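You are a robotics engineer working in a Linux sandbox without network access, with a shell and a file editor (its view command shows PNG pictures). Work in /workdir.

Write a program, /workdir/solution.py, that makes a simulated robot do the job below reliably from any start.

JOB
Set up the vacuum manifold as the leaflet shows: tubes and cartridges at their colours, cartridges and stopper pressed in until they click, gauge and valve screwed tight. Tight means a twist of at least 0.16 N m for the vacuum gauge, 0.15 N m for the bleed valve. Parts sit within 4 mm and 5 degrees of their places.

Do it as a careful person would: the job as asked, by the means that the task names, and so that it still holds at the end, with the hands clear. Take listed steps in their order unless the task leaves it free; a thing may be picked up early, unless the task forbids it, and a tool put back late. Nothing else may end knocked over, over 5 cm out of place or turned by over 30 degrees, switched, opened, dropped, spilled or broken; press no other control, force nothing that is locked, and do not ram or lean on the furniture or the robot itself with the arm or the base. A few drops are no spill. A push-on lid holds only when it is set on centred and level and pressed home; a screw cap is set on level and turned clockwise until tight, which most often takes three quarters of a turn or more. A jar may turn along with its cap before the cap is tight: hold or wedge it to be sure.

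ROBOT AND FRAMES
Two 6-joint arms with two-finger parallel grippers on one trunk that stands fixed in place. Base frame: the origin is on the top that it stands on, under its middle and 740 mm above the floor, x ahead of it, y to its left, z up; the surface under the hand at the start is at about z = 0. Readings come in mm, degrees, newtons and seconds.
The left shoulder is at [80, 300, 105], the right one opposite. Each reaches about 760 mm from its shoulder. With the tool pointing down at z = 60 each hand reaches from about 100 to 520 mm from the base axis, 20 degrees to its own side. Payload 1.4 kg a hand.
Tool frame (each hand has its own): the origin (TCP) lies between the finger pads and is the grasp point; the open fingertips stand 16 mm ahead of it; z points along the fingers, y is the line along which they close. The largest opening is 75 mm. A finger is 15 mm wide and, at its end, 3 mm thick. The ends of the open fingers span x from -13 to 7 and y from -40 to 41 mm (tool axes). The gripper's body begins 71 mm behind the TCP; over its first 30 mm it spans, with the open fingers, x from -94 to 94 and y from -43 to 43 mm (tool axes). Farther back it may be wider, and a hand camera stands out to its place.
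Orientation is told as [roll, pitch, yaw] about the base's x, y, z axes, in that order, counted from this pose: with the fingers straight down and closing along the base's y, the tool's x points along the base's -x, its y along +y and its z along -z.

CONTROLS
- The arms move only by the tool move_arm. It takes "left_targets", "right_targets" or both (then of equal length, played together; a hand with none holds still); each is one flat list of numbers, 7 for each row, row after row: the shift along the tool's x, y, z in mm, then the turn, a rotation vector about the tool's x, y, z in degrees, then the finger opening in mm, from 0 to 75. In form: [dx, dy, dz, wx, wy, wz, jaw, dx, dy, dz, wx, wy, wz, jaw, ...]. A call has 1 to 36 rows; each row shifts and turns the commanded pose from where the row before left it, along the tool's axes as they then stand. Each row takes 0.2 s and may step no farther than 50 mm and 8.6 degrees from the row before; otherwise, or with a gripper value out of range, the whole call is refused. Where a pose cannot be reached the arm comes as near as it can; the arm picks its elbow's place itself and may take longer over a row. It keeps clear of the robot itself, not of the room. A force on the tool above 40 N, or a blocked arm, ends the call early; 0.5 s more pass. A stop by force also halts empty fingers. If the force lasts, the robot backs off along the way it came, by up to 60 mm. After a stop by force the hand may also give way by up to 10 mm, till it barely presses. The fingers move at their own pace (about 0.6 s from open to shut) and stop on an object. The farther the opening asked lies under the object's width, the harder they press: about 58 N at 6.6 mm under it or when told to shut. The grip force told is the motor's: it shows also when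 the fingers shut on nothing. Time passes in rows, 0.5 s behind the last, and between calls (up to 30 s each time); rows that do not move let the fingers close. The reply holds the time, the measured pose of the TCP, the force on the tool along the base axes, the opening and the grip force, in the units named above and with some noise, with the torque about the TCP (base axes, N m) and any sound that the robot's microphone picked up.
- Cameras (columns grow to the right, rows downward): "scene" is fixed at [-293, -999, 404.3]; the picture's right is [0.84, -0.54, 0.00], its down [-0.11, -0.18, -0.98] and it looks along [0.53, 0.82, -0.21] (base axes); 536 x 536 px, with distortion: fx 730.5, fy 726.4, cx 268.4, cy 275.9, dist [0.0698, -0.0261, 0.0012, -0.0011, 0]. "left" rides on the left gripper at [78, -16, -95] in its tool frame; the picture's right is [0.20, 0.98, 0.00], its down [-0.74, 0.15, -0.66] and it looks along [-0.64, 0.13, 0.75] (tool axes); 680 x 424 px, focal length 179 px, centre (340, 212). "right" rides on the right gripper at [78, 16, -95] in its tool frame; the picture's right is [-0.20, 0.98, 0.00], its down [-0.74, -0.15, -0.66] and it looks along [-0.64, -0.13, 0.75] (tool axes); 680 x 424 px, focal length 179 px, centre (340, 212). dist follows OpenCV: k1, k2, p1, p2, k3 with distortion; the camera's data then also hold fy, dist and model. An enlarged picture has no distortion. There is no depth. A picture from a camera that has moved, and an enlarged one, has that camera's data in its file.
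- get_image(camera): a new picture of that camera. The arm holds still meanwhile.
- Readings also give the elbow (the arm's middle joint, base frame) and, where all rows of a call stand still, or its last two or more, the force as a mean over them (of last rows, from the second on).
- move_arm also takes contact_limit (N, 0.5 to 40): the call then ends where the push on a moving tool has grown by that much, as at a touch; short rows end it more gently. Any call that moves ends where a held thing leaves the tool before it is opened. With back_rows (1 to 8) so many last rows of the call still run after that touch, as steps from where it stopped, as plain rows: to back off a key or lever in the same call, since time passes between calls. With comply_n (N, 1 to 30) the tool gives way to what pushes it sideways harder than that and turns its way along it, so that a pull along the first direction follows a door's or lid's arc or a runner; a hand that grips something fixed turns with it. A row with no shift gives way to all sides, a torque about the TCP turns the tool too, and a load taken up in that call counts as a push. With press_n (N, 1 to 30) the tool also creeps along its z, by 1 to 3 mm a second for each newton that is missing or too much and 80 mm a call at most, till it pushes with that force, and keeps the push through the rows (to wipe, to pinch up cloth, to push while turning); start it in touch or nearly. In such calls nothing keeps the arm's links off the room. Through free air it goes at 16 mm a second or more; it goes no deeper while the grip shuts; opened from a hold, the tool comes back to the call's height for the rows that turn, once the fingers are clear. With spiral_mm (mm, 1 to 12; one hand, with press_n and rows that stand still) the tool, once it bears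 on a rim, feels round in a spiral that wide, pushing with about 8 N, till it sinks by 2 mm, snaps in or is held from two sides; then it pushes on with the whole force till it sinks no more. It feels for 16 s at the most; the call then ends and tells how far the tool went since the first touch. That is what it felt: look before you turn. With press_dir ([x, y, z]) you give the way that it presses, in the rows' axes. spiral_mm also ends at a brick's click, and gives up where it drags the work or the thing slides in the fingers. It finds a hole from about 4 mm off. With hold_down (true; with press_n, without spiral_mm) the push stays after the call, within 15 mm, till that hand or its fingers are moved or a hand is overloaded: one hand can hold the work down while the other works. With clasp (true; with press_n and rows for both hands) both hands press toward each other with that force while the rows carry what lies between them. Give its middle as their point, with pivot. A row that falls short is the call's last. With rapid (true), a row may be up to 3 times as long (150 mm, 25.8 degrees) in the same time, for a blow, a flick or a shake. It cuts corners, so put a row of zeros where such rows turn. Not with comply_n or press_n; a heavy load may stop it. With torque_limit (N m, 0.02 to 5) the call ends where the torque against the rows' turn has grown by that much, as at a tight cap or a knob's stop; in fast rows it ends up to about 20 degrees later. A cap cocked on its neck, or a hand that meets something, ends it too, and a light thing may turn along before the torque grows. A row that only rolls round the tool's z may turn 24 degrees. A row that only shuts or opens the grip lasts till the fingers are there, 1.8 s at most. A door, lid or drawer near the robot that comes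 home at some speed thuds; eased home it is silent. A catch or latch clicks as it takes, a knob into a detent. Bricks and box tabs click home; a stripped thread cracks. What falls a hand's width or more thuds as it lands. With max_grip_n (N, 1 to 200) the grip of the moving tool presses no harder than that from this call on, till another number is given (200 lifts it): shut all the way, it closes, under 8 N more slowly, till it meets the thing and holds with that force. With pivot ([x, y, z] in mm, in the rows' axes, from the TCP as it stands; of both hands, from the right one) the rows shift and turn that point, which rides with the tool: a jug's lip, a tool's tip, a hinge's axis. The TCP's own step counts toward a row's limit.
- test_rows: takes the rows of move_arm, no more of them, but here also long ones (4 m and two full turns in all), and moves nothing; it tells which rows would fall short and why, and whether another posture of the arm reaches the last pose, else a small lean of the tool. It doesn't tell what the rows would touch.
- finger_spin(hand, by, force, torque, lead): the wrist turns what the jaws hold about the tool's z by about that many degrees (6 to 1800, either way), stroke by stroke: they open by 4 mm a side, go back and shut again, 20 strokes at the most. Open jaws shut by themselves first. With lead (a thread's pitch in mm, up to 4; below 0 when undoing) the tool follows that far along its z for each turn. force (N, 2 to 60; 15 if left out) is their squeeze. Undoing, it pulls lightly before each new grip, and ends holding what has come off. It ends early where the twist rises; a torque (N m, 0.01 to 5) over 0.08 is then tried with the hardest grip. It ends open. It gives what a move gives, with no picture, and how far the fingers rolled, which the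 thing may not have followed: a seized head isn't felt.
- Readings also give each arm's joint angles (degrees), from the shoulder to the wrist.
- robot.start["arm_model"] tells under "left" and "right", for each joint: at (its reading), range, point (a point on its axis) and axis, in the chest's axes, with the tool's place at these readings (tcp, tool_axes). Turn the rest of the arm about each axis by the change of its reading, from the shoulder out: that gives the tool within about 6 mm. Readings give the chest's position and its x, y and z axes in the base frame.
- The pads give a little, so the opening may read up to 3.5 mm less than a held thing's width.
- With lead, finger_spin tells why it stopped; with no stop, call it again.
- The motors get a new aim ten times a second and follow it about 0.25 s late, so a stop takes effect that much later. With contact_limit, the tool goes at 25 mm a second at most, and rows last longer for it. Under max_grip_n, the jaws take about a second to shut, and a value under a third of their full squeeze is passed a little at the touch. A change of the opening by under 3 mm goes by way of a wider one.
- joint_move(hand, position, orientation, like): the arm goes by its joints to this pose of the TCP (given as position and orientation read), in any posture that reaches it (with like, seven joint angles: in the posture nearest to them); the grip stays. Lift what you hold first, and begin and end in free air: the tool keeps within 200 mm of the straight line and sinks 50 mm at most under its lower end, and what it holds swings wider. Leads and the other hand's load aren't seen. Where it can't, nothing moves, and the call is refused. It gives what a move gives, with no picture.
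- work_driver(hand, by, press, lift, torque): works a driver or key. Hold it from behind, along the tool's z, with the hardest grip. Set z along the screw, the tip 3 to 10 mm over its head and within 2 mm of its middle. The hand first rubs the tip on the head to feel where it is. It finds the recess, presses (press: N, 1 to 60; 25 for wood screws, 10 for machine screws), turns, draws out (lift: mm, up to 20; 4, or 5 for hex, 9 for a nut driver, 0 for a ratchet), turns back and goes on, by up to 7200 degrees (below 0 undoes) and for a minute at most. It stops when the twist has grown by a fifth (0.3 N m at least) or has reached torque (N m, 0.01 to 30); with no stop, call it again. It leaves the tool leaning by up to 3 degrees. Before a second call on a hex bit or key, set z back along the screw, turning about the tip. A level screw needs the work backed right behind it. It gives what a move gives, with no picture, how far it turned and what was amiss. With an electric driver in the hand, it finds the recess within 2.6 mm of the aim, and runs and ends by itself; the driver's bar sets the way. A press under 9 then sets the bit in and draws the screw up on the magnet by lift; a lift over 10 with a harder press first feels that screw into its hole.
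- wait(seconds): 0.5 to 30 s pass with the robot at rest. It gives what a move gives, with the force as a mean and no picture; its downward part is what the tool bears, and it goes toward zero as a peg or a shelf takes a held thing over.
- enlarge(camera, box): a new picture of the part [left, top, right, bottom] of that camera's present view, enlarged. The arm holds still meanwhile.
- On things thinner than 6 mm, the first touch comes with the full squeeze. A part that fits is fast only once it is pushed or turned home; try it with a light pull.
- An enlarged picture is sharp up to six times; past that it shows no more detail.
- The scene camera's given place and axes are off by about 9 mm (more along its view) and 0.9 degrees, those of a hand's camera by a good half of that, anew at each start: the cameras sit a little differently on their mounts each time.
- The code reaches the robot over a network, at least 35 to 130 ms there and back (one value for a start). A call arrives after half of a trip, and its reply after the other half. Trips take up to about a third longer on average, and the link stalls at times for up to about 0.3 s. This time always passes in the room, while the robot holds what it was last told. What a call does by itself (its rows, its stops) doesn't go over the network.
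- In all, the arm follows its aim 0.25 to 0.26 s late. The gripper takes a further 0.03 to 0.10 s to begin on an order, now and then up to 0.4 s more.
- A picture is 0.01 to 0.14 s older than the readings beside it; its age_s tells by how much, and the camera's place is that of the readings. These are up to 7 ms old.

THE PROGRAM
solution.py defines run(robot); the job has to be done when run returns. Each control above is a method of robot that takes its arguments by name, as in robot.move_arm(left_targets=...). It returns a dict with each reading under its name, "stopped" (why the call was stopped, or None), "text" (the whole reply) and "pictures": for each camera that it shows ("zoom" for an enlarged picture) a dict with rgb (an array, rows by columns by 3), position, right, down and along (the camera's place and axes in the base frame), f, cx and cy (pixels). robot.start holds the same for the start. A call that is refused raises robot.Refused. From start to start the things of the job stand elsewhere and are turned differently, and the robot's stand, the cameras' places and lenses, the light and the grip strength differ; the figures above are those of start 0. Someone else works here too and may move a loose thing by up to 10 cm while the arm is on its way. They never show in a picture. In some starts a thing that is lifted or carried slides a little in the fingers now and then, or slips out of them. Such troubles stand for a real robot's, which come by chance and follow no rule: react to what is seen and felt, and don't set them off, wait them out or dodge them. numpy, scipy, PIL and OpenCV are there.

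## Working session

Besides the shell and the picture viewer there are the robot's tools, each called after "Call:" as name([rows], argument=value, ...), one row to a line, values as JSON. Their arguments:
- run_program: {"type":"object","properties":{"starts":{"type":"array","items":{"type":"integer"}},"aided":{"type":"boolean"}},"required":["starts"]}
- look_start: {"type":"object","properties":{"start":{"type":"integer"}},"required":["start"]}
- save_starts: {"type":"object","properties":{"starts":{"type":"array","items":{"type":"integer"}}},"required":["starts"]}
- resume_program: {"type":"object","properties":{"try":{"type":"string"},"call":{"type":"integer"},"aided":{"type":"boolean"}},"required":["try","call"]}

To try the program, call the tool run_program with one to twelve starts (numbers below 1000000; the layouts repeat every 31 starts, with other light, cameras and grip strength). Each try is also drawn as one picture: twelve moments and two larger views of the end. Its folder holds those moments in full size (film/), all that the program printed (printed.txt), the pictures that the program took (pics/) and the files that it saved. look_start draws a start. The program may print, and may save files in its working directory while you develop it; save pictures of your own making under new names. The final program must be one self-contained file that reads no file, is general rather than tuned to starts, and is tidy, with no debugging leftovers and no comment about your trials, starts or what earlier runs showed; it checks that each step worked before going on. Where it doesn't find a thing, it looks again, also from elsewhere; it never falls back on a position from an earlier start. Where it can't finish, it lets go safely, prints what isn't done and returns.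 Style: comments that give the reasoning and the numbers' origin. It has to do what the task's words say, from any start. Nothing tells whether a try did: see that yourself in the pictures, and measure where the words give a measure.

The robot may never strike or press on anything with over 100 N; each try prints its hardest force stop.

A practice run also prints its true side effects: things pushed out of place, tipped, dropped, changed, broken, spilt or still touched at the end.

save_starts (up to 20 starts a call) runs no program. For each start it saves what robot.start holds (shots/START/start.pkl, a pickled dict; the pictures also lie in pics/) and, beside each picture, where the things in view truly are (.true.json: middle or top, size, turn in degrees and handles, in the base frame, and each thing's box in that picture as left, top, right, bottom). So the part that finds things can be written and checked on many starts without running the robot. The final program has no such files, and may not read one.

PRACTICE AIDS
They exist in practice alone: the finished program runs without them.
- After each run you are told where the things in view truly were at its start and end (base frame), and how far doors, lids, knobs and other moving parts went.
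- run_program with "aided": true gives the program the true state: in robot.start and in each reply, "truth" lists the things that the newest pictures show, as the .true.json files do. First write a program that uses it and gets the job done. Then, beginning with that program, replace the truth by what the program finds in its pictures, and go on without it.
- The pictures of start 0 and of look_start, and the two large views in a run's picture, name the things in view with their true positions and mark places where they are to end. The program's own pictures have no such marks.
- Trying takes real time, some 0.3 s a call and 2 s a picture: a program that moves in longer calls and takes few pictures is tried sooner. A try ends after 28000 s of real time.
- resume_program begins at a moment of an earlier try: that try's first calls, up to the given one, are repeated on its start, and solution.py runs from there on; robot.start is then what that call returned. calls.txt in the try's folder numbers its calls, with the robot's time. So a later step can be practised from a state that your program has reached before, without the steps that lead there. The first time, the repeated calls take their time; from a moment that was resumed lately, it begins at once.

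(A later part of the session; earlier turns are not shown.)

```bash
cd /workdir; cat src/g_find.py
```

```text
# ---------------------------------------------------------------------------------------------
# Finding things

LANDMARKS = {"lid": lid_model(), "rack": rack_model(), "stand": stand_model(), "block": block_model(),
             "tank": tank_model()}
# What the job needs besides: (kind, colour) -> model, count.
PARTS = {**{("tube", c): (tube_model(c), 1) for c in COLOURS},
         **{("cartridge", c): (cartridge_model(c), 1) for c in COLOURS},
         ("gauge", None): (gauge_model(), 1), ("valve", None): (valve_model(), 1),
         ("stopcock", None): (stopcock_model(), 5), ("stopper", None): (stopper_model(), 1)}
# Postures from which a hand looks over the table: drawn in and high, the wrist turned to one side
# or the other so that the camera looks down. Those turned farthest toward a wall come last.
LOOKOUTS = {1: [(-17, -25, 86, 82, 58, 104), (6, -17, 76, 79, 152, -102), (41, -30, 107, 83, 141, -106),
                (30, -20, 92, 82, 54, 95), (-45, -36, 95, 82, 57, 106), (-30, -22, 92, 81, 140, -104),
                (-75, -25, 102, 80, 56, 104)],
            -1: [(-3, -10, 89, 82, 51, 80), (20, -26, 100, 82, 141, -104), (46, -29, 115, 82, 131, -108),
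                 (30, -20, 92, 82, 54, 95), (-25, -22, 92, 81, 140, -104), (-56, -23, 96, 83, 56, 107)]}
TOPS = {"block": BLOCK_TOP, "stand": STAND_TOP, "lid": LID_TOP, "rack": RACK_TOP}
TILES = [(0, 0, 360, 224), (320, 0, 680, 224), (0, 200, 360, 424), (320, 200, 680, 424)]


def bounds(model, pose):
    points = np.vstack(model.pieces)
    return put(pose, corners(points.min(0), points.max(0)))


def poses_from_marks(model, shot, z=0.0):
    """Upright poses at the height z at which most of the model's row of marks meets patches of their paint."""
    spots = np.array([spot for spot, _ in model.marks], float)
    paints = [[paint] if paint else COLOURS for _, paint in model.marks]
    patches = {}
    for paint in {p for options in paints for p in options}:
        uv, area = shot.blobs(paint, 3)
        points = shot.on_plane(uv, z + spots[0, 2])
        size = area * (put(inv(shot.cam), points)[:, 2] / shot.f) ** 2
        keep = (size < (70 if paint == "black" else 700)) & (norm(points - shot.cam[:3, 3], axis=1) < 900)
        patches[paint] = points[keep & ~shot.sample(shot.robot, uv)][:80]
    found = [np.vstack([patches[p] for p in options]) for options in paints]
    poses = []
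    for i, j in itertools.permutations(range(len(spots)), 2):
        span = spots[j, 0] - spots[i, 0]
        if span > 60:
            ratio = norm(found[j] - found[i][:, None], axis=2) / span
            for a, b in np.argwhere(abs(ratio - 1) < 0.09):
                a, b = found[i][a], found[j][b]
                pose = slide((a + b) / 2) @ turn(Z, heading(b - a)) @ slide(-(spots[i] + spots[j]) / 2)
                misses = vec(*[norm(f - p, axis=1).min(initial=99) for f, p in zip(found, put(pose, spots))])
                if (misses < 9).sum() >= 4:
                    poses.append((np.minimum(misses, 12).sum(), pose))
    distinct = []
    for _, pose in sorted(poses, key=lambda p: p[0]):
        if all(max(distance(pose, other)) > 15 for other in distinct):
            distinct.append(pose)
    return distinct[:4]


def fit_landmark(model, shot, pose, slack):
    """Fit of a large thing that may be slack mm from where it is expected."""
    scale = shot.f / norm(pose[:3, 3] - shot.cam[:3, 3])
    spread = sigmas(12, 12, 12, 2, 2, 3)
    starts = [pose]
    if slack > 3:
        towards = unit(shot.cam[:3, 3] - pose[:3, 3])
        guesses = [slide(towards * d * slack) @ pose @ turn(Z, a) for d in (0, -0.6, 0.6) for a in (0, -2.5, 2.5)]
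        starts = [p for _, p in sorted((shifted(model, shot, g, slack * scale, 3) for g in guesses),
                                       key=lambda t: -t[0])[:3]]
    fit = max((refine(model, [shot], start, start, spread) for start in starts), key=lambda f: f.good)
    if model.contour and fit.count:  # a faint contour is about three times less sure than a sharp edge
        fit.information = fit.information / 9
    return fit


def rest_axes(model, pose):
    """Frame at a lying part's middle, with x along it and z up."""
    middle, axis = put(pose, (0, 0, model.length / 2)), pose[:3, 2]
    return slide(middle) @ turn(Z, heading(axis) if abs(axis[2]) < 0.9 else 0)


def fit_part(model, shot, guesses, slack, loose=1.0, seated=False):
    """Best fit among the guesses of a slim part at rest, with the share of its paints that show."""
    scale = shot.f / put(inv(shot.cam), guesses[0][:3, 3])[2]
    tries = sorted((shifted(model, shot, g, slack * scale) + (g,) for g in guesses), key=lambda t: -t[0])
    fits = []
    for _, start, guess in tries[:3]:
        middle, eye = put(start, (0, 0, model.length / 2)), shot.cam[:3, 3]
        rise = put(guess, (0, 0, model.length / 2))[2] - middle[2]
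        standing = abs(guess[2, 2]) > 0.9
        if not standing or eye[2] - middle[2] > 0.6 * norm(eye - middle):  # back to its height, along the sight line
            start = slide((eye - middle) * rise / (eye - middle)[2]) @ start
        spread = sigmas(5, 5, 0.7 * loose, 0.7, 0.7, 10) if standing else sigmas(5, 5, 0.7 * loose, 5, 0.7 * loose, 8)
        prior, axes = start, rest_axes(model, start)
        if seated:  # its hole fixes it better than one picture does
            prior, axes, spread = guess, slide(guess[:3, 3]), sigmas(0.5, 0.5, 1, 0.6, 0.6, 10)
        fit = refine(model, [shot], start, prior, spread, axes, (10, 8, 6, 4, 3, 2, 2))
        fit.paint = float(paint_score(model, shot, fit.pose)) if model.paints else 1.0
        fits.append(fit)
    return max(fits, key=lambda f: f.good + 0.5 * f.paint)


def lever_evidence(model, shot, pose):
    """Above zero if a stopcock's lever shows where this pose has it, below if it should show and does not."""
    spots = put(pose, LEVER)
    seen = shot.sees(spots) & ~hidden(LEVER, put(inv(pose), shot.cam[:3, 3]), model.solids[:5], -0.5)
    return (shot.sample(shot.mask("orange"), shot.project(spots)) - 0.35)[seen].sum()


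def convincing(fit, seated=False):
    """A fit in a hole had little freedom to meet edges by chance, so less is asked of it."""
    good = fit.good + 0.12 * seated
    return fit.count > 30 and good > 0.55 and fit.paint > 0.5 and good + 0.5 * fit.paint > 1.03


class Finder:
    """Keeps the room's things up to date from the hands' pictures."""

    def __init__(self, arms, room, calibration):
        self.arms, self.room, self.calibration = arms, room, calibration
        self.overview = []  # the wide pictures that the map is made from

    # Large things

    def register(self, thing, z):
        thing.landmark = self.calibration.landmark(thing.pose, z)
        thing.pose = self.calibration.places[thing.landmark]

    def recalibrate(self, shots=()):
        """Solves anew. Whatever stands in a landmark moves along with it."""
        errors = self.calibration.solve()
        for thing in self.room.things:
            if thing.landmark is not None:
                self.relocate(thing, self.calibration.places[thing.landmark])
        for shot in shots:
            shot.cam = self.calibration.camera(shot.side, shot.q, shot.read)
        return errors

    def relocate(self, thing, pose):
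        motion, thing.pose = pose @ inv(thing.pose), pose
        for other in self.room.things:
            if other.seat is thing and other.landmark is None:
                self.relocate(other, motion @ other.pose)

    def screen(self, shot, *subjects):
        """Lets all things but the subjects hide what is behind them in a picture."""
        back, middle = inv(shot.cam), vec(0, 0, 0)
        for thing in self.room.things:
            uv = shot.project(bounds(thing.model, thing.pose))
            if thing not in subjects and (uv.max(0) > 0).all() and (uv.min(0) < shot.size).all():
                shot.screens += [planes @ inv(back @ thing.pose) for planes in thing.model.solids
                                 if (planes @ (*put(inv(back @ thing.pose), middle), 1)).max() > 2]
        return shot

    def in_view(self, arm, points):
        """The share of the points that the hand's camera has in view, past its own fingers."""
        uv, ahead = arm.pixels(points)
        screens = [hull(piece) for piece in hand_pieces(arm.width)]
        return (ahead & (uv > 0).all(1) & (uv < (680, 424)).all(1)
                & ~hidden(put(inv(arm.tool), points), arm.eye[:3, 3], screens, -1.0)).mean()

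    def sight(self, arm, thing, slack):
        """Fits a large thing in a new picture. Returns the picture and the fit, or None."""
        shot = self.screen(arm.zoom(bounds(thing.model, thing.pose), slack + 4), thing)
        fit = fit_landmark(thing.model, shot, thing.pose, slack)
        self.show(thing.name, thing.model, shot, fit)  #dbg
        enough = fit.count > 0.25 * sum(map(len, thing.model.points))
        return (shot, fit) if enough and fit.good > (0.6 if thing.kind in ("stand", "tank") else 0.75) else None

    def spot_landmarks(self, arm, shots):
        """Measures the known large things in view, and seeks by their marks those that are missing or moved."""
        for kind, model in LANDMARKS.items():
            thing, seen = self.room.one(kind), None
            if thing is not None:
                if (norm(thing.pose[:2, 3] - arm.tool[:2, 3]) > 560
                        or self.in_view(arm, put(thing.pose, np.vstack(model.points)[::9])) < 0.55):
                    continue
                sightings = sum(s[0] == arm.side for s in self.calibration.sightings)
                seen = self.sight(arm, thing, 28 if sightings < 3 else 14)
            if not seen and kind != "tank" and (thing is None or thing.seat is None):
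                thing = thing or Thing(kind, model, EYE)
                seen = self.sight_by_marks(arm, thing, shots)
                if seen:
                    self.room.things += [thing] * (thing not in self.room.things)
                    self.register(thing, 0.0)
            if seen and thing.landmark is not None:
                self.calibration.add(seen[0], thing.landmark, seen[1])
                self.recalibrate(shots)

    def sight_by_marks(self, arm, thing, shots):
        """Takes a large thing to where its marks show on the table, if a closer picture bears that out."""
        before = thing.pose
        rough = [fit_landmark(thing.model, shot, pose, 10) for shot in shots for pose in poses_from_marks(thing.model, shot)]
        for fit in sorted((f for f in rough if f.good > 0.6), key=lambda f: -f.good)[:2]:
            self.relocate(thing, levelled(fit.pose, fit.pose[2, 3]))
            seen = self.sight(arm, thing, 12)
            if seen and seen[1].pose[2, 2] > 0.99 and abs(seen[1].pose[2, 3]) < 28:
                self.relocate(thing, levelled(seen[1].pose, 0))
                return seen
        self.relocate(thing, before)
        return None

    def tank_guesses(self, shots):
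        """Places where the pictures agree on a rectangle of faint edges at the height of the tank's rim."""
        step = 2.5
        grid = np.stack(np.meshgrid(np.arange(100, 620, step), np.arange(-500, 900, step), [TANK_TOP],
                                    indexing="ij"), -1)[:, :, 0]
        points = grid.reshape(-1, 3)
        total, views = np.zeros((2, len(points))), np.zeros(len(points))
        known = [put(t.pose, p) for t in self.room.things for p in t.model.pieces]
        for shot in shots:
            uv = shot.project(points)
            seen = np.flatnonzero(shot.inside(uv, 3) & (put(inv(shot.cam), points)[:, 2] > 20)
                                  & (norm(points - shot.cam[:3, 3], axis=1) < 2.4 * (shot.cam[2, 3] - TANK_TOP)))
            seen = seen[~shot.sample(shot.robot | silhouette(shot, known, 3), uv[seen])]
            maps, (u, v) = shot.edge_maps("rgb", 1, 0.022), np.rint(uv[seen]).astype(int).T
            for k, axis in enumerate((X, Y)):
                along = shot.project(points[seen] + axis) - uv[seen]
                direction = np.rint(np.arctan2(-along[:, 0], along[:, 1]) * 8 / np.pi).astype(int) % 8
                total[k, seen] += maps[direction, v, u]
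            views[seen] += 1
            shot.cache.clear()
        evidence = (total / (views + 1)).reshape((2,) + grid.shape[:2]).astype("f")
        # The table shows through the tank.
        floor = self.room.floor[tuple(np.rint((grid[..., :2] - GRID[0, 0]) / CELL).astype(int).T)].T
        floor = cv2.blur(floor.astype("f"), (80, 32)) > 0.6
        guesses = []
        for yaw in range(-114, -65, 2):
            score = 0
            for k, (a, b) in enumerate((((111, 0, 0), (0, 40, 0)), ((0, 51, 0), (100, 0, 0)))):
                for s in (1, -1):
                    spots = put(turn(Z, yaw), s * vec(*a) + np.linspace(-1, 1, 30)[:, None] * b)
                    kernel = np.zeros((101, 101), "f")
                    np.add.at(kernel, tuple((np.rint(spots[:, :2] / step).astype(int) + 50).T), 1 / 30)
                    score = score + np.sqrt(np.maximum(cv2.filter2D(evidence[k], -1, kernel,
                                                                    borderType=cv2.BORDER_CONSTANT), 0))
            guesses.append(((score * floor).max(), upright(*points[(score * floor).argmax(), :2], 0, yaw)))
        return [pose for _, pose in sorted(guesses, key=lambda g: -g[0])]

    def find_tank(self):
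        model, tried = LANDMARKS["tank"], []
        for guess in self.tank_guesses(self.overview):
            if len(tried) == 3 or any(distance(guess, other)[0] < 15 for other in tried):
                continue
            tried.append(guess)
            arm, shots = min(self.arms, key=lambda a: abs(guess[1, 3] - arm_base(a.side)[1])), []
            for _ in range(3):
                with contextlib.suppress(Trouble):
                    self.look_at(arm, put(guess, np.vstack(model.points)[::16]), 300, [s.cam[:3, 3] for s in shots])
                    shots.append(self.screen(arm.zoom(bounds(model, guess), 10)))
                    self.spot_landmarks(arm, [])
            if len(shots) < 2:
                continue
            self.recalibrate(shots)
            fit = refine(model, shots, guess, guess, sigmas(6, 6, 0.5, 0.1, 0.1, 3), reaches=(12, 9, 6, 4, 3, 2, 2))
            fits = [fit_landmark(model, shot, fit.pose, 0) for shot in shots]
            for shot, single in zip(shots, fits):  #dbg
                self.show("tank", model, shot, single)  #dbg
            if np.median([f.good for f in fits]) > 0.65:
                tank = Thing("tank", model, fit.pose)
                self.room.things.append(tank)
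                self.register(tank, 0.0)
                for shot, single in zip(shots, fits):
                    self.calibration.add(shot, tank.landmark, single)
                self.recalibrate()
                return

    # Looking around

    def look_at(self, arm, points, reach, avoid=(), along=-Z):
        """Takes the camera to about reach mm from the points, with them in view, away from earlier places."""
< truncated lines 269-423 >
...del.length * 0.7)]), 10)[0] and (
                    paint_score(model, shot, pose) > 0.3 if model.paints else True):
                found.append((fit_part(model, shot, [pose], 4, seated=True), fixture, depth))
        if place is not None:
            paint, z, _ = model.patch
            uv, area = shot.blobs(paint, 0.15 * (shot.f / 30) ** 2 / 9)
            gaps = norm(shot.on_plane(uv, place[2]) - place, axis=1)
            for k in [k for k in np.argsort(-area) if gaps[k] < 30][:2]:
                guesses = []
                for rest in model.rests:
                    spot = put(rest, (0, 0, z))
                    yaws = np.arange(0, 360, 12 if abs(rest[2, 2]) < 0.9 else 360)
                    guesses += list(slide(self.landing(shot, uv[k], spot[2])) @ turn(Z, yaws) @ slide(-spot) @ rest)
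                guesses = np.array(guesses)
                if model.paints:
                    guesses = guesses[np.argsort(-paint_score(model, shot, guesses))[:14]]
                found.append((fit_part(model, shot, guesses, 9, loose=2), None, 0.0))
        for fit, fixture, depth in sorted(found, key=lambda f: -f[0].good - 0.5 * f[0].paint)[:2]:
            self.show(f"{key}", model, shot, fit)  #dbg
            thing = Thing(key[0], model, fit.pose, key[1])
            thing.seat, thing.depth = fixture, depth
            if (convincing(fit, fixture is not None and key[1] is not None) and thing.middle[2] > self.support(thing.middle)
                    and all(norm(t.middle - thing.middle) > 10 for t in self.room.things)):
                return thing
        return None

    def nearest_arm(self, place):
        return min([a for a in self.arms if a.held is None] or self.arms, key=lambda a: norm(place - arm_base(a.side)))

    def inspect(self, place, keys, spread, fixture=None, views=1):
        """Looks closely at a place for the missing parts among keys: in a fixture's holes, or else lying there."""
        arm, before, lying = self.nearest_arm(place), [], fixture is None
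        points = place + corners((-spread, -spread, 0), (spread, spread, 15))
        for _ in range(views):
            if not set(keys) & set(self.missing()):
                return
            # The bands of standing parts show from the front, not from above.
            ray, along = place - (arm.tool @ arm.eye)[:3, 3], -Z if lying else unit(X - Z)
            if before or self.in_view(arm, points) < 1 or norm(ray) > 340 or angle_between(ray, along) > 30:
                try:
                    self.look_at(arm, points, 220, before, along)
                except Trouble:
                    return
            if not lying:  # measured from the same posture, its holes are where they show
                self.check_large(arm, fixture, 12)
            shot = self.screen(arm.zoom(points, 5))
            shot.pale = 0.55 if not lying and fixture.seat else 1.0
            before.append(shot.cam[:3, 3])
            for key in keys:
                thing = self.identify(shot, key, place if lying else None) if key in self.missing() else None
                if thing is not None:
                    self.room.things.append(thing)
                    if lying:
                        return

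    def follow_seeds(self, shots, views):
        """Looks closely at each patch that could be a missing part."""
        for paint, place, count in self.seeds(shots):
            keys = [key for key in self.missing() if PARTS[key][0].patch[0] == paint]
            taken = bulk_distance(place[None], np.zeros(1), [b for t in self.room.things if t.kind not in LANDMARKS
                                                             for b in t.bulk()])[0] < 4
            if keys and not taken and min(norm(place - arm_base(a.side)) for a in self.arms) < 740:
                say("seed", paint, place.round(), count)  #dbg
                self.inspect(place, keys[::-1], 60, None, views)

    def find_parts(self, shots, views):
        """Looks into the fixtures' holes, then at each patch that could be a missing part."""
        for kinds, height in ((("tube",), 80), (("cartridge",), 55), (("gauge", "valve"), 30)):
            holes = [hole for kind in kinds for hole in self.holes(kind)]
            if holes:
                self.inspect(np.mean([pose[:3, 3] for _, pose, _ in holes], 0) + height * Z,
                             [key for key in PARTS if key[0] in kinds], 100, holes[0][0], views + (kinds[0] == "tube"))
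        self.room.chart(self.overview)
        self.follow_seeds(shots, views)

    def find_all(self):
        """Surveys the table until everything is found, each time from more sides."""
        for views in (1, 2, 3):
            tiles = self.sweep() if self.overview else self.survey()
            if self.room.one("tank") is None and self.calibration.sightings:
                self.find_tank()
            self.find_parts(tiles, views)
            self.recalibrate(self.overview)
            self.room.chart(self.overview)
            if not self.missing() and all(self.room.one(kind) for kind in LANDMARKS):
                return
            print("missing", self.missing(), [k for k in LANDMARKS if not self.room.one(k)])  #dbg

    # Things that have been moved or dropped

    def look_again(self, thing):
        """Looks at a thing's place from up to two other sides. Returns whether it is there."""
        arm = self.nearest_arm(thing.middle)
        before, large = [(arm.tool @ arm.eye)[:3, 3]], thing.kind in LANDMARKS
        points = put(thing.pose, np.vstack(thing.model.pieces)[::3])
        for _ in range(2):
            try:
                self.look_at(arm, points, 260 if large else 190, before, -Z if thing.seat is None else unit(X - 1.5 * Z))
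            except Trouble:
                break
            before.append((arm.tool @ arm.eye)[:3, 3])
            if self.check(arm, thing, 12):
                thing.fresh = True
                return True
        return False

    def look_around(self, place, before):
        """A picture of all within 140 mm of a place, from a new side."""
        arm, points = self.nearest_arm(place), place + corners((-140, -140, 0), (140, 140, 1))
        self.look_at(arm, place + (points - place) * 0.7, 300, before)
        shot = arm.zoom(points, 0)
        shot.robot = arm.robot_mask(shot)
        before.append(shot.cam[:3, 3])
        return arm, shot

    def search_large(self, thing):
        """Finds a large thing again by its marks."""
        before, tank = [], self.room.one("tank")
        for _ in range(3):
            arm, shot = self.look_around(thing.middle * (1, 1, 0), before)
            for seat, z in ((None, 0.0), (tank, TANK_FLOOR if thing.kind == "rack" else TANK_TOP - LID_LIP)):
                for guess in poses_from_marks(thing.model, shot, z):
                    fit = fit_landmark(thing.model, shot, guess, 10)
                    if fit.good > 0.6 and (seat is None or norm(fit.pose[:2, 3] - tank.pose[:2, 3]) < 40):
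                        self.relocate(thing, levelled(fit.pose, z))
                        thing.landmark, thing.seat, thing.depth = None, seat, seat and TANK_TOP - z or 0.0
                        if self.check_large(arm, thing) or self.look_again(thing):
                            return self.room.chart(self.overview + [shot])

    def refind(self, thing, dropped):
        """Finds a thing again: at its place, around it, then anywhere."""
        seat = thing.seat
        if seat is not None and seat.kind != "tank" and not self.look_again(seat):
            self.search_large(seat)
        if not dropped and self.look_again(thing):
            return
        thing.done = False
        if thing.kind in LANDMARKS:
            return self.search_large(thing)
        self.room.things.remove(thing)
        place, key, before = thing.middle * (1, 1, 0), (thing.kind, thing.colour), []
        place[2] = self.support(place) + 10
        for fixture, pose, _ in self.holes(thing.kind) + self.sockets(*key):
            if norm(pose[:2, 3] - thing.pose[:2, 3]) < 12:  # it may have slid into the hole under it
                self.inspect(put(pose, (0, 0, thing.model.length - 20)), [key], 40, fixture, 2)
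        for views in (1, 2):
            self.inspect(place, [key], 60, None, views)
            if key in self.missing():
                with contextlib.suppress(Trouble):
                    self.follow_seeds([self.look_around(place, before)[1]], views)
        if key in self.missing():
            self.find_all()

    # Things that are being worked with

    def check_large(self, arm, thing, slack=6.0):
        """Measures a large thing anew from where the hand is. Returns its fit, or None if it does not show there."""
        seen = self.sight(arm, thing, slack)
        if seen:
            shot, fit = seen
            if thing.landmark is None or distance(fit.pose, thing.pose)[0] > 4:
                height = thing.pose[2, 3] if thing.landmark is None else self.calibration.heights[thing.landmark]
                self.relocate(thing, levelled(fit.pose, height))
                self.register(thing, height)
            self.calibration.add(shot, thing.landmark, fit)
            say("   residual", self.recalibrate()[-1].round(1))  #dbg
            self.recalibrate()
        return seen and fit

    def check(self, arm, thing, slack=6.0):
        """Measures a resting thing anew from where the hand is. Returns whether it is still there."""
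        if thing.kind in LANDMARKS:
            return bool(self.check_large(arm, thing, slack))
        seated = thing.seat is not None and bool(self.check_large(arm, thing.seat, slack))
        shot = self.screen(arm.zoom(bounds(thing.model, thing.pose), slack + 6), thing)
        guesses, banded = [thing.pose], seated and thing.colour is not None
        shot.pale = 0.55 if thing.seat is not None and thing.colour else 1.0
        if thing.seat is None and abs(thing.pose[2, 2]) < 0.8:
            axes = rest_axes(thing.model, thing.pose)
            guesses += [axes @ turn(Z, a) @ inv(axes) @ thing.pose for a in (-7, 7)]
        elif thing.kind == "stopcock":
            guesses += [thing.pose @ turn(Z, a) for a in (-9, 9)]
        fit = fit_part(thing.model, shot, guesses, slack, 2.0, seated)
        if thing.kind == "stopcock":
            poses = fit.pose @ turn(Z, vec(0, 180))
            evidence = [lever_evidence(thing.model, shot, pose) for pose in poses]
            say("   lever", np.round(evidence, 1), "yaw", round(heading(fit.pose[:3, 0]), 1))  #dbg
            fit.pose = poses[int(evidence[1] > evidence[0] + 1)]
            fit.paint = max(fit.paint, float(paint_score(thing.model, shot, fit.pose)))
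        self.show(thing.name, thing.model, shot, fit)  #dbg
        if convincing(fit, banded):
            say("   moved by", fit.pose[:3, 3] - thing.pose[:3, 3], "tilt", angle_between(fit.pose[:3, 2], thing.pose[:3, 2]).round(1))  #dbg
            thing.pose = fit.pose
        return convincing(fit, banded)

    def check_grip(self, arm, shot=None):
        """Measures how the held thing sits in the fingers. Returns whether it shows there.

        Fits that agree are averaged; one that tells of a slip has to be clearly the better one.
        """
        thing, tool, point = arm.held, arm.tool, arm.choice.point
        if isinstance(arm.choice, Grab):  # it may sit anyhow, and is only laid down again
            return False
        shot = shot or self.screen(arm.zoom(bounds(thing.model, tool @ arm.grip), 8), thing)
        # The pads fix it along y; it can slide along them and swing between them.
        axes, before, fits = tool @ slide(point), tool @ arm.grips[0], []
        spread = sigmas(1.2, 0.5, 1.2, 1, 3, 4 if thing.kind in LANDMARKS else 1.5)

        def change(fit):
            box = bounds(thing.model, EYE)
            return norm(put(fit.pose, box) - put(tool @ arm.grip, box), axis=1).max() * bool(arm.grips[1:])

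        for swings, slips, count in (((0, -2.5, 2.5, -5, 5), (0,), 5),
                                     ((0, -5, 5, -10, 10, -16, 16, -24, 24, -33, 33), (0, 3, -3, -7, -12), 4)):
            guesses = [axes @ turn(Y, a) @ inv(axes) @ before @ slide(0, 0, d) for a in swings for d in slips]
            tries = sorted((shifted(thing.model, shot, g, 8) + (g,) for g in guesses), key=lambda t: -t[0])
            fits += [refine(thing.model, [shot], start, guess, spread, axes, (6, 4, 3, 2, 2))
                     for _, start, guess in [(0, tool @ arm.grip, before)] + tries[:count]]
            best = max(fits, key=lambda f: f.good - min(0.02 * change(f), 0.12) - 0.002 * sum(distance(f.pose, before)))
            if best.good > 0.7:
                break
        self.show("held " + thing.name, thing.model, shot, best)  #dbg
        if best.count < 25 or best.good < 0.5:
            return False
        delta = log6(slide(-point) @ inv(tool) @ best.pose @ inv(arm.grip) @ slide(point))  #dbg
        say("   grip changed", delta[:3], np.degrees(delta[3:]), "tip", best.pose[:3, 3] - put(tool, arm.grip[:3, 3]), "SLIP" * int(change(best) > 3))  #dbg
        seen = inv(tool) @ best.pose
        arm.grips = [seen, seen] if change(best) > 3 else arm.grips + [seen]
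        arm.grip = seen @ exp6(log6(inv(seen) @ np.array(arm.grips[1:])).mean(0))
        thing.pose = tool @ arm.grip
        return True

    def take_aim(self, arm, seat, pose):
        """Measures the held part and its hole in one close picture. Returns the pose as it shows there."""
        thing = arm.held
        under = [t for t in self.room.of_kind("stopcock")
                 if thing.kind == "cartridge" and t.seat is seat and norm(t.pose[:2, 3] - pose[:2, 3]) < 6]
        points = np.vstack([bounds(thing.model, thing.pose), put(pose, corners((-25, -25, -25 * len(under)), (25, 25, 0)))])
        shot = self.screen(arm.zoom(points, 6), thing, seat, *under)
        self.check_grip(arm, shot)
        shot.screens += [hull(put(inv(shot.cam) @ thing.pose, piece)) for piece in thing.model.pieces]
        fit = refine(seat.model, [shot], seat.pose, seat.pose, sigmas(0.8, 0.8, 0.6, 0.2, 0.2, 0.3),
                     reaches=(6, 4, 3, 2, 2))
        self.show("aim " + seat.name, seat.model, shot, fit)  #dbg
        seen = fit.pose @ inv(seat.pose) @ pose if fit.good > 0.6 else pose
        say("   aim changed", seen[:3, 3] - pose[:3, 3])  #dbg
        for stopcock in under:  # it stands a little loosely in its port
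            guess = frame(stopcock.pose[:3, :3], seen[:3, 3] - SOCKET * Z)
            fit = refine(stopcock.model, [shot], guess, guess, sigmas(0.6, 0.6, 0.4, 0.4, 0.4, 3), reaches=(6, 4, 3, 2, 2))
            self.show("aim stopcock", stopcock.model, shot, fit)  #dbg
            say("   socket changed", put(fit.pose, SOCKET * Z) - seen[:3, 3])  #dbg
            if fit.count > 20 and fit.good > 0.6:
                seen = frame(seen[:3, :3], put(fit.pose, SOCKET * Z))
        return seen
```

```bash
cd /workdir; sed -n 266,426p src/g_find.py
```

```text
    def look_at(self, arm, points, reach, avoid=(), along=-Z):
        """Takes the camera to about reach mm from the points, with them in view, away from earlier places."""
        middle = points.mean(0)
        r = arm.random.uniform(-1, 1, (6, 4000))
        rays = unit(np.c_[r[0], r[1], -0.45 - 0.6 * abs(r[2])])
        aims = unit(np.c_[1.0 * r[3], -0.68 + 0.33 * r[4], np.ones(4000)])  # above the fingers in the picture
        spins = Rotation.from_rotvec(rays * np.pi * r[5, :, None]) * Rotation.from_rotvec(
            unit(np.cross(aims, rays)) * np.radians(angle_between(aims, rays))[:, None])
        ranges = reach * arm.random.uniform(0.8, 2.2, 4000)
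        cameras = frame(spins.as_matrix(), middle - rays * ranges[:, None])
        q = inverse(arm.side, cameras @ inv(arm.eye))
        score = -ranges / reach - angle_between(rays, along) / 35 - norm((q - arm.q) * JOINT_REACH, axis=1) / 2000
        for place in avoid:
            score += np.minimum(angle_between(place - middle, -rays), 35) / 25
        tools, order = cameras @ inv(arm.eye), np.flatnonzero(margin(q) > 6)
        order = order[arm.lowest(tools[order], arm.width, arm.load) > OVERHEAD + 12]
        order = order[np.argsort(-score[order])][:150]
        if len(order):
            order = order[arm.clearance(tools[order], arm.width, arm.load) > ROOMY + 5]
        screens = [hull(put(inv(arm.eye), piece)) for piece in hand_pieces(arm.width)]
        solids = [planes @ inv(t.pose) for t in self.room.things if t.landmark is not None for planes in t.model.solids]
        for k in order[:40]:
            local = put(inv(cameras[k]), points)
            seen = (abs(local[:, :2]) < local[:, 2:] * (1.8, 1.12)).all(1) & ~hidden(local, np.zeros(3), screens, -3.0)
            score[k] += 5 * (seen & ~hidden(points, cameras[k, :3, 3], solids, 2.0)).mean()
        for k in sorted(order[:40], key=lambda k: -score[k])[:3]:
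            try:
                return arm.travel(q[k])
            except Trouble:
                continue
        raise Trouble("no place to look from")

    def scan(self, arm):
        """Takes a wide picture for the map, and enlarged ones of where it shows the table. Returns these."""
        wide = arm.picture()
        wide.robot = arm.robot_mask(wide)
        bare = wide.mask("table") & ~wide.robot
        shots = [arm.picture(box) for box in TILES if bare[box[1]:box[3], box[0]:box[2]].mean() > 0.06]
        for shot in shots:
            shot.robot = arm.robot_mask(shot)
        self.spot_landmarks(arm, [wide] + shots)
        self.overview = self.overview[:13] + (self.overview[13:] + [wide])[-10:]
        for shot in [wide] + shots:
            shot.cache.clear()
        return shots

    def survey(self):
        """Looks over the table from the lookouts. Returns the enlarged pictures."""
        tiles = []
        for number in range(max(map(len, LOOKOUTS.values()))):
            for arm in self.arms:
                for q in np.array(LOOKOUTS[arm.side][number:number + 1], float):
                    if arm.clearance(forward(arm.side, q[None]), 0)[0] > ROOMY:
                        with contextlib.suppress(Trouble):
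                            arm.jaw = 0.0
                            arm.travel(q)
                            tiles += self.scan(arm)
            if number >= 1 and self.calibration.sightings:
                self.recalibrate(self.overview + tiles)
                self.room.chart(self.overview)
        return tiles

    def sweep(self):
        """Looks down on one part of the table after the other, from new sides. Returns the enlarged pictures."""
        tiles = []
        for y, x in itertools.product((600, 350, 100, -150, -400), (200, 450)):
            arm, points = self.nearest_arm(vec(x, y, 0)), (x, y, 0) + corners((-110, -110, 0), (110, 110, 1))
            if self.room.open_at(vec(x, y, 0)) or abs(y) < 500:
                with contextlib.suppress(Trouble):
                    arm.jaw = 0.0
                    self.look_at(arm, points, 300, [s.cam[:3, 3] for s in self.overview[13:]][-2:])
                    tiles += self.scan(arm)
        return tiles

    # Small things

    def missing(self):
        return [key for key, (_, count) in PARTS.items() if len(self.room.of_kind(*key)) < count]

    def holes(self, kind):
        """Where parts of a kind can stand before they are used: (fixture, pose, depth)."""
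        stand, block = self.room.one("stand"), self.room.one("block")
        if kind in ("tube", "cartridge"):
            return [(stand, stand.pose @ slide(x, 24 if kind == "tube" else -24, STAND_FLOOR), STAND_TOP - STAND_FLOOR)
                    for x in STAND_HOLES] if stand else []
        if block is None:
            return []
        if kind in POCKETS:
            return [(block, block.pose @ slide(*POCKETS[kind], BLOCK_TOP - 10), 10.0)]
        return [(block, block.pose @ slide(x, y, BLOCK_TOP - 19), 19.0) for (x, y, _), _ in block.model.marks]

    def sockets(self, kind, colour):
        """Where a part belongs: (fixture, pose, depth)."""
        fixture = self.room.one("rack" if kind == "tube" else "lid")
        if fixture is None:
            return []
        x = PORTS[COLOURS.index(colour)] if colour else None
        if kind == "tube":
            holes = [((x, PORT_Y, RACK_FLOOR), TANK_TOP - TANK_FLOOR - RACK_FLOOR - 8)]
        elif kind in THREADS:
            holes = [((*THREADS[kind], LID_TOP - 10), 10.0)]
        elif kind == "cartridge":
            holes = [((x, PORT_Y, LID_TOP - 19 + SOCKET), 8.0)]
        else:
            holes = [((x, PORT_Y, LID_TOP - 19), 19.0) for x in (PORTS[5:] if kind == "stopper" else PORTS[:5])]
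        return [(fixture, fixture.pose @ slide(*tip), depth) for tip, depth in holes]

    def tops(self):
        """The flat tops that a part could lie on, from the highest down: (thing, height)."""
        return sorted(((t, t.pose[2, 3] + top) for kind, top in TOPS.items() for t in self.room.of_kind(kind)),
                      key=lambda pair: -pair[1])

    def support(self, point):
        """Height of what lies under a point."""
        return next((top for thing, top in self.tops()
                     if (abs(put(inv(thing.pose), point))[:2] < thing.model.bulk[0][1][:2]).all()), 0.0)

    def landing(self, shot, uv, height):
        """Where a pixel's sight line is so high above what lies under it."""
        for _, top in self.tops():
            if self.support(shot.on_plane(uv, top + height)) == top:
                return shot.on_plane(uv, top + height)
        return shot.on_plane(uv, height)

    def seeds(self, shots):
        """Patches like those of the missing parts that no known thing explains: [paint, place, views]."""
        patches = [PARTS[key][0].patch for key in self.missing()]
        known = [put(t.pose, p) for t in self.room.things if t.kind not in LANDMARKS for p in t.model.pieces]
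        known += [put(t.pose, corners((x - 13, y - 7, z), (x + 13, y + 7, z + 1))) for t in self.room.things
                  if t.kind in ("lid", "rack") for (x, y, z), _ in t.model.marks]
        fixtures = [put(t.pose, p) for t, _ in self.tops() for p in t.model.pieces]
        seeds = []
        for shot in shots:
            explained, grey = shot.robot | silhouette(shot, known, 3), silhouette(shot, fixtures, 2)
            ground = cv2.blur((shot.mask("table") | grey).astype("f"), (int(shot.f / 6),) * 2)
            for paint in {patch[0] for patch in patches}:
                for uv, area in zip(*shot.blobs(paint, 8, grey if paint in ("black", "white") else None)):
                    place = self.landing(shot, uv, 10)
                    local = put(inv(shot.cam), place)
                    size = area * (local[2] / shot.f) ** 2 * local[2] / norm(local)
                    if (any(p == paint and 0.3 < size / usual < 2 for p, _, usual in patches)
                            and not shot.sample(explained, uv) and shot.sample(ground, uv) > 0.35
                            and norm(local) < 2.2 * shot.cam[2, 3] and self.room.open_at(place)):
                        same = [s for s in seeds if s[0] == paint and norm(s[1] - place) < 17]
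                        if same:
                            same[0][1] += (place - same[0][1]) / (same[0][2] + 1)
                            same[0][2] += 1
                        else:
                            seeds.append([paint, place, 1])
            shot.cache.clear()
        return sorted(seeds, key=lambda s: -s[2])

    def identify(self, shot, key, place=None):
        """Seeks a part in a picture: standing in a hole, or lying near the place. Returns it or None."""
        model, found = PARTS[key][0], []
        for fixture, pose, depth in self.holes(key[0]) + [s for s in self.sockets(*key) if s[0].done]:
            if self.room.vacant(pose) and shot.sees(put(pose, [(0, 0, model.length * 0.7)]), 10)[0] and (
                    paint_score(model, shot, pose) > 0.3 if model.paints else True):
                found.append((fit_part(model, shot, [pose], 4, seated=True), fixture, depth))
        if place is not None:
```

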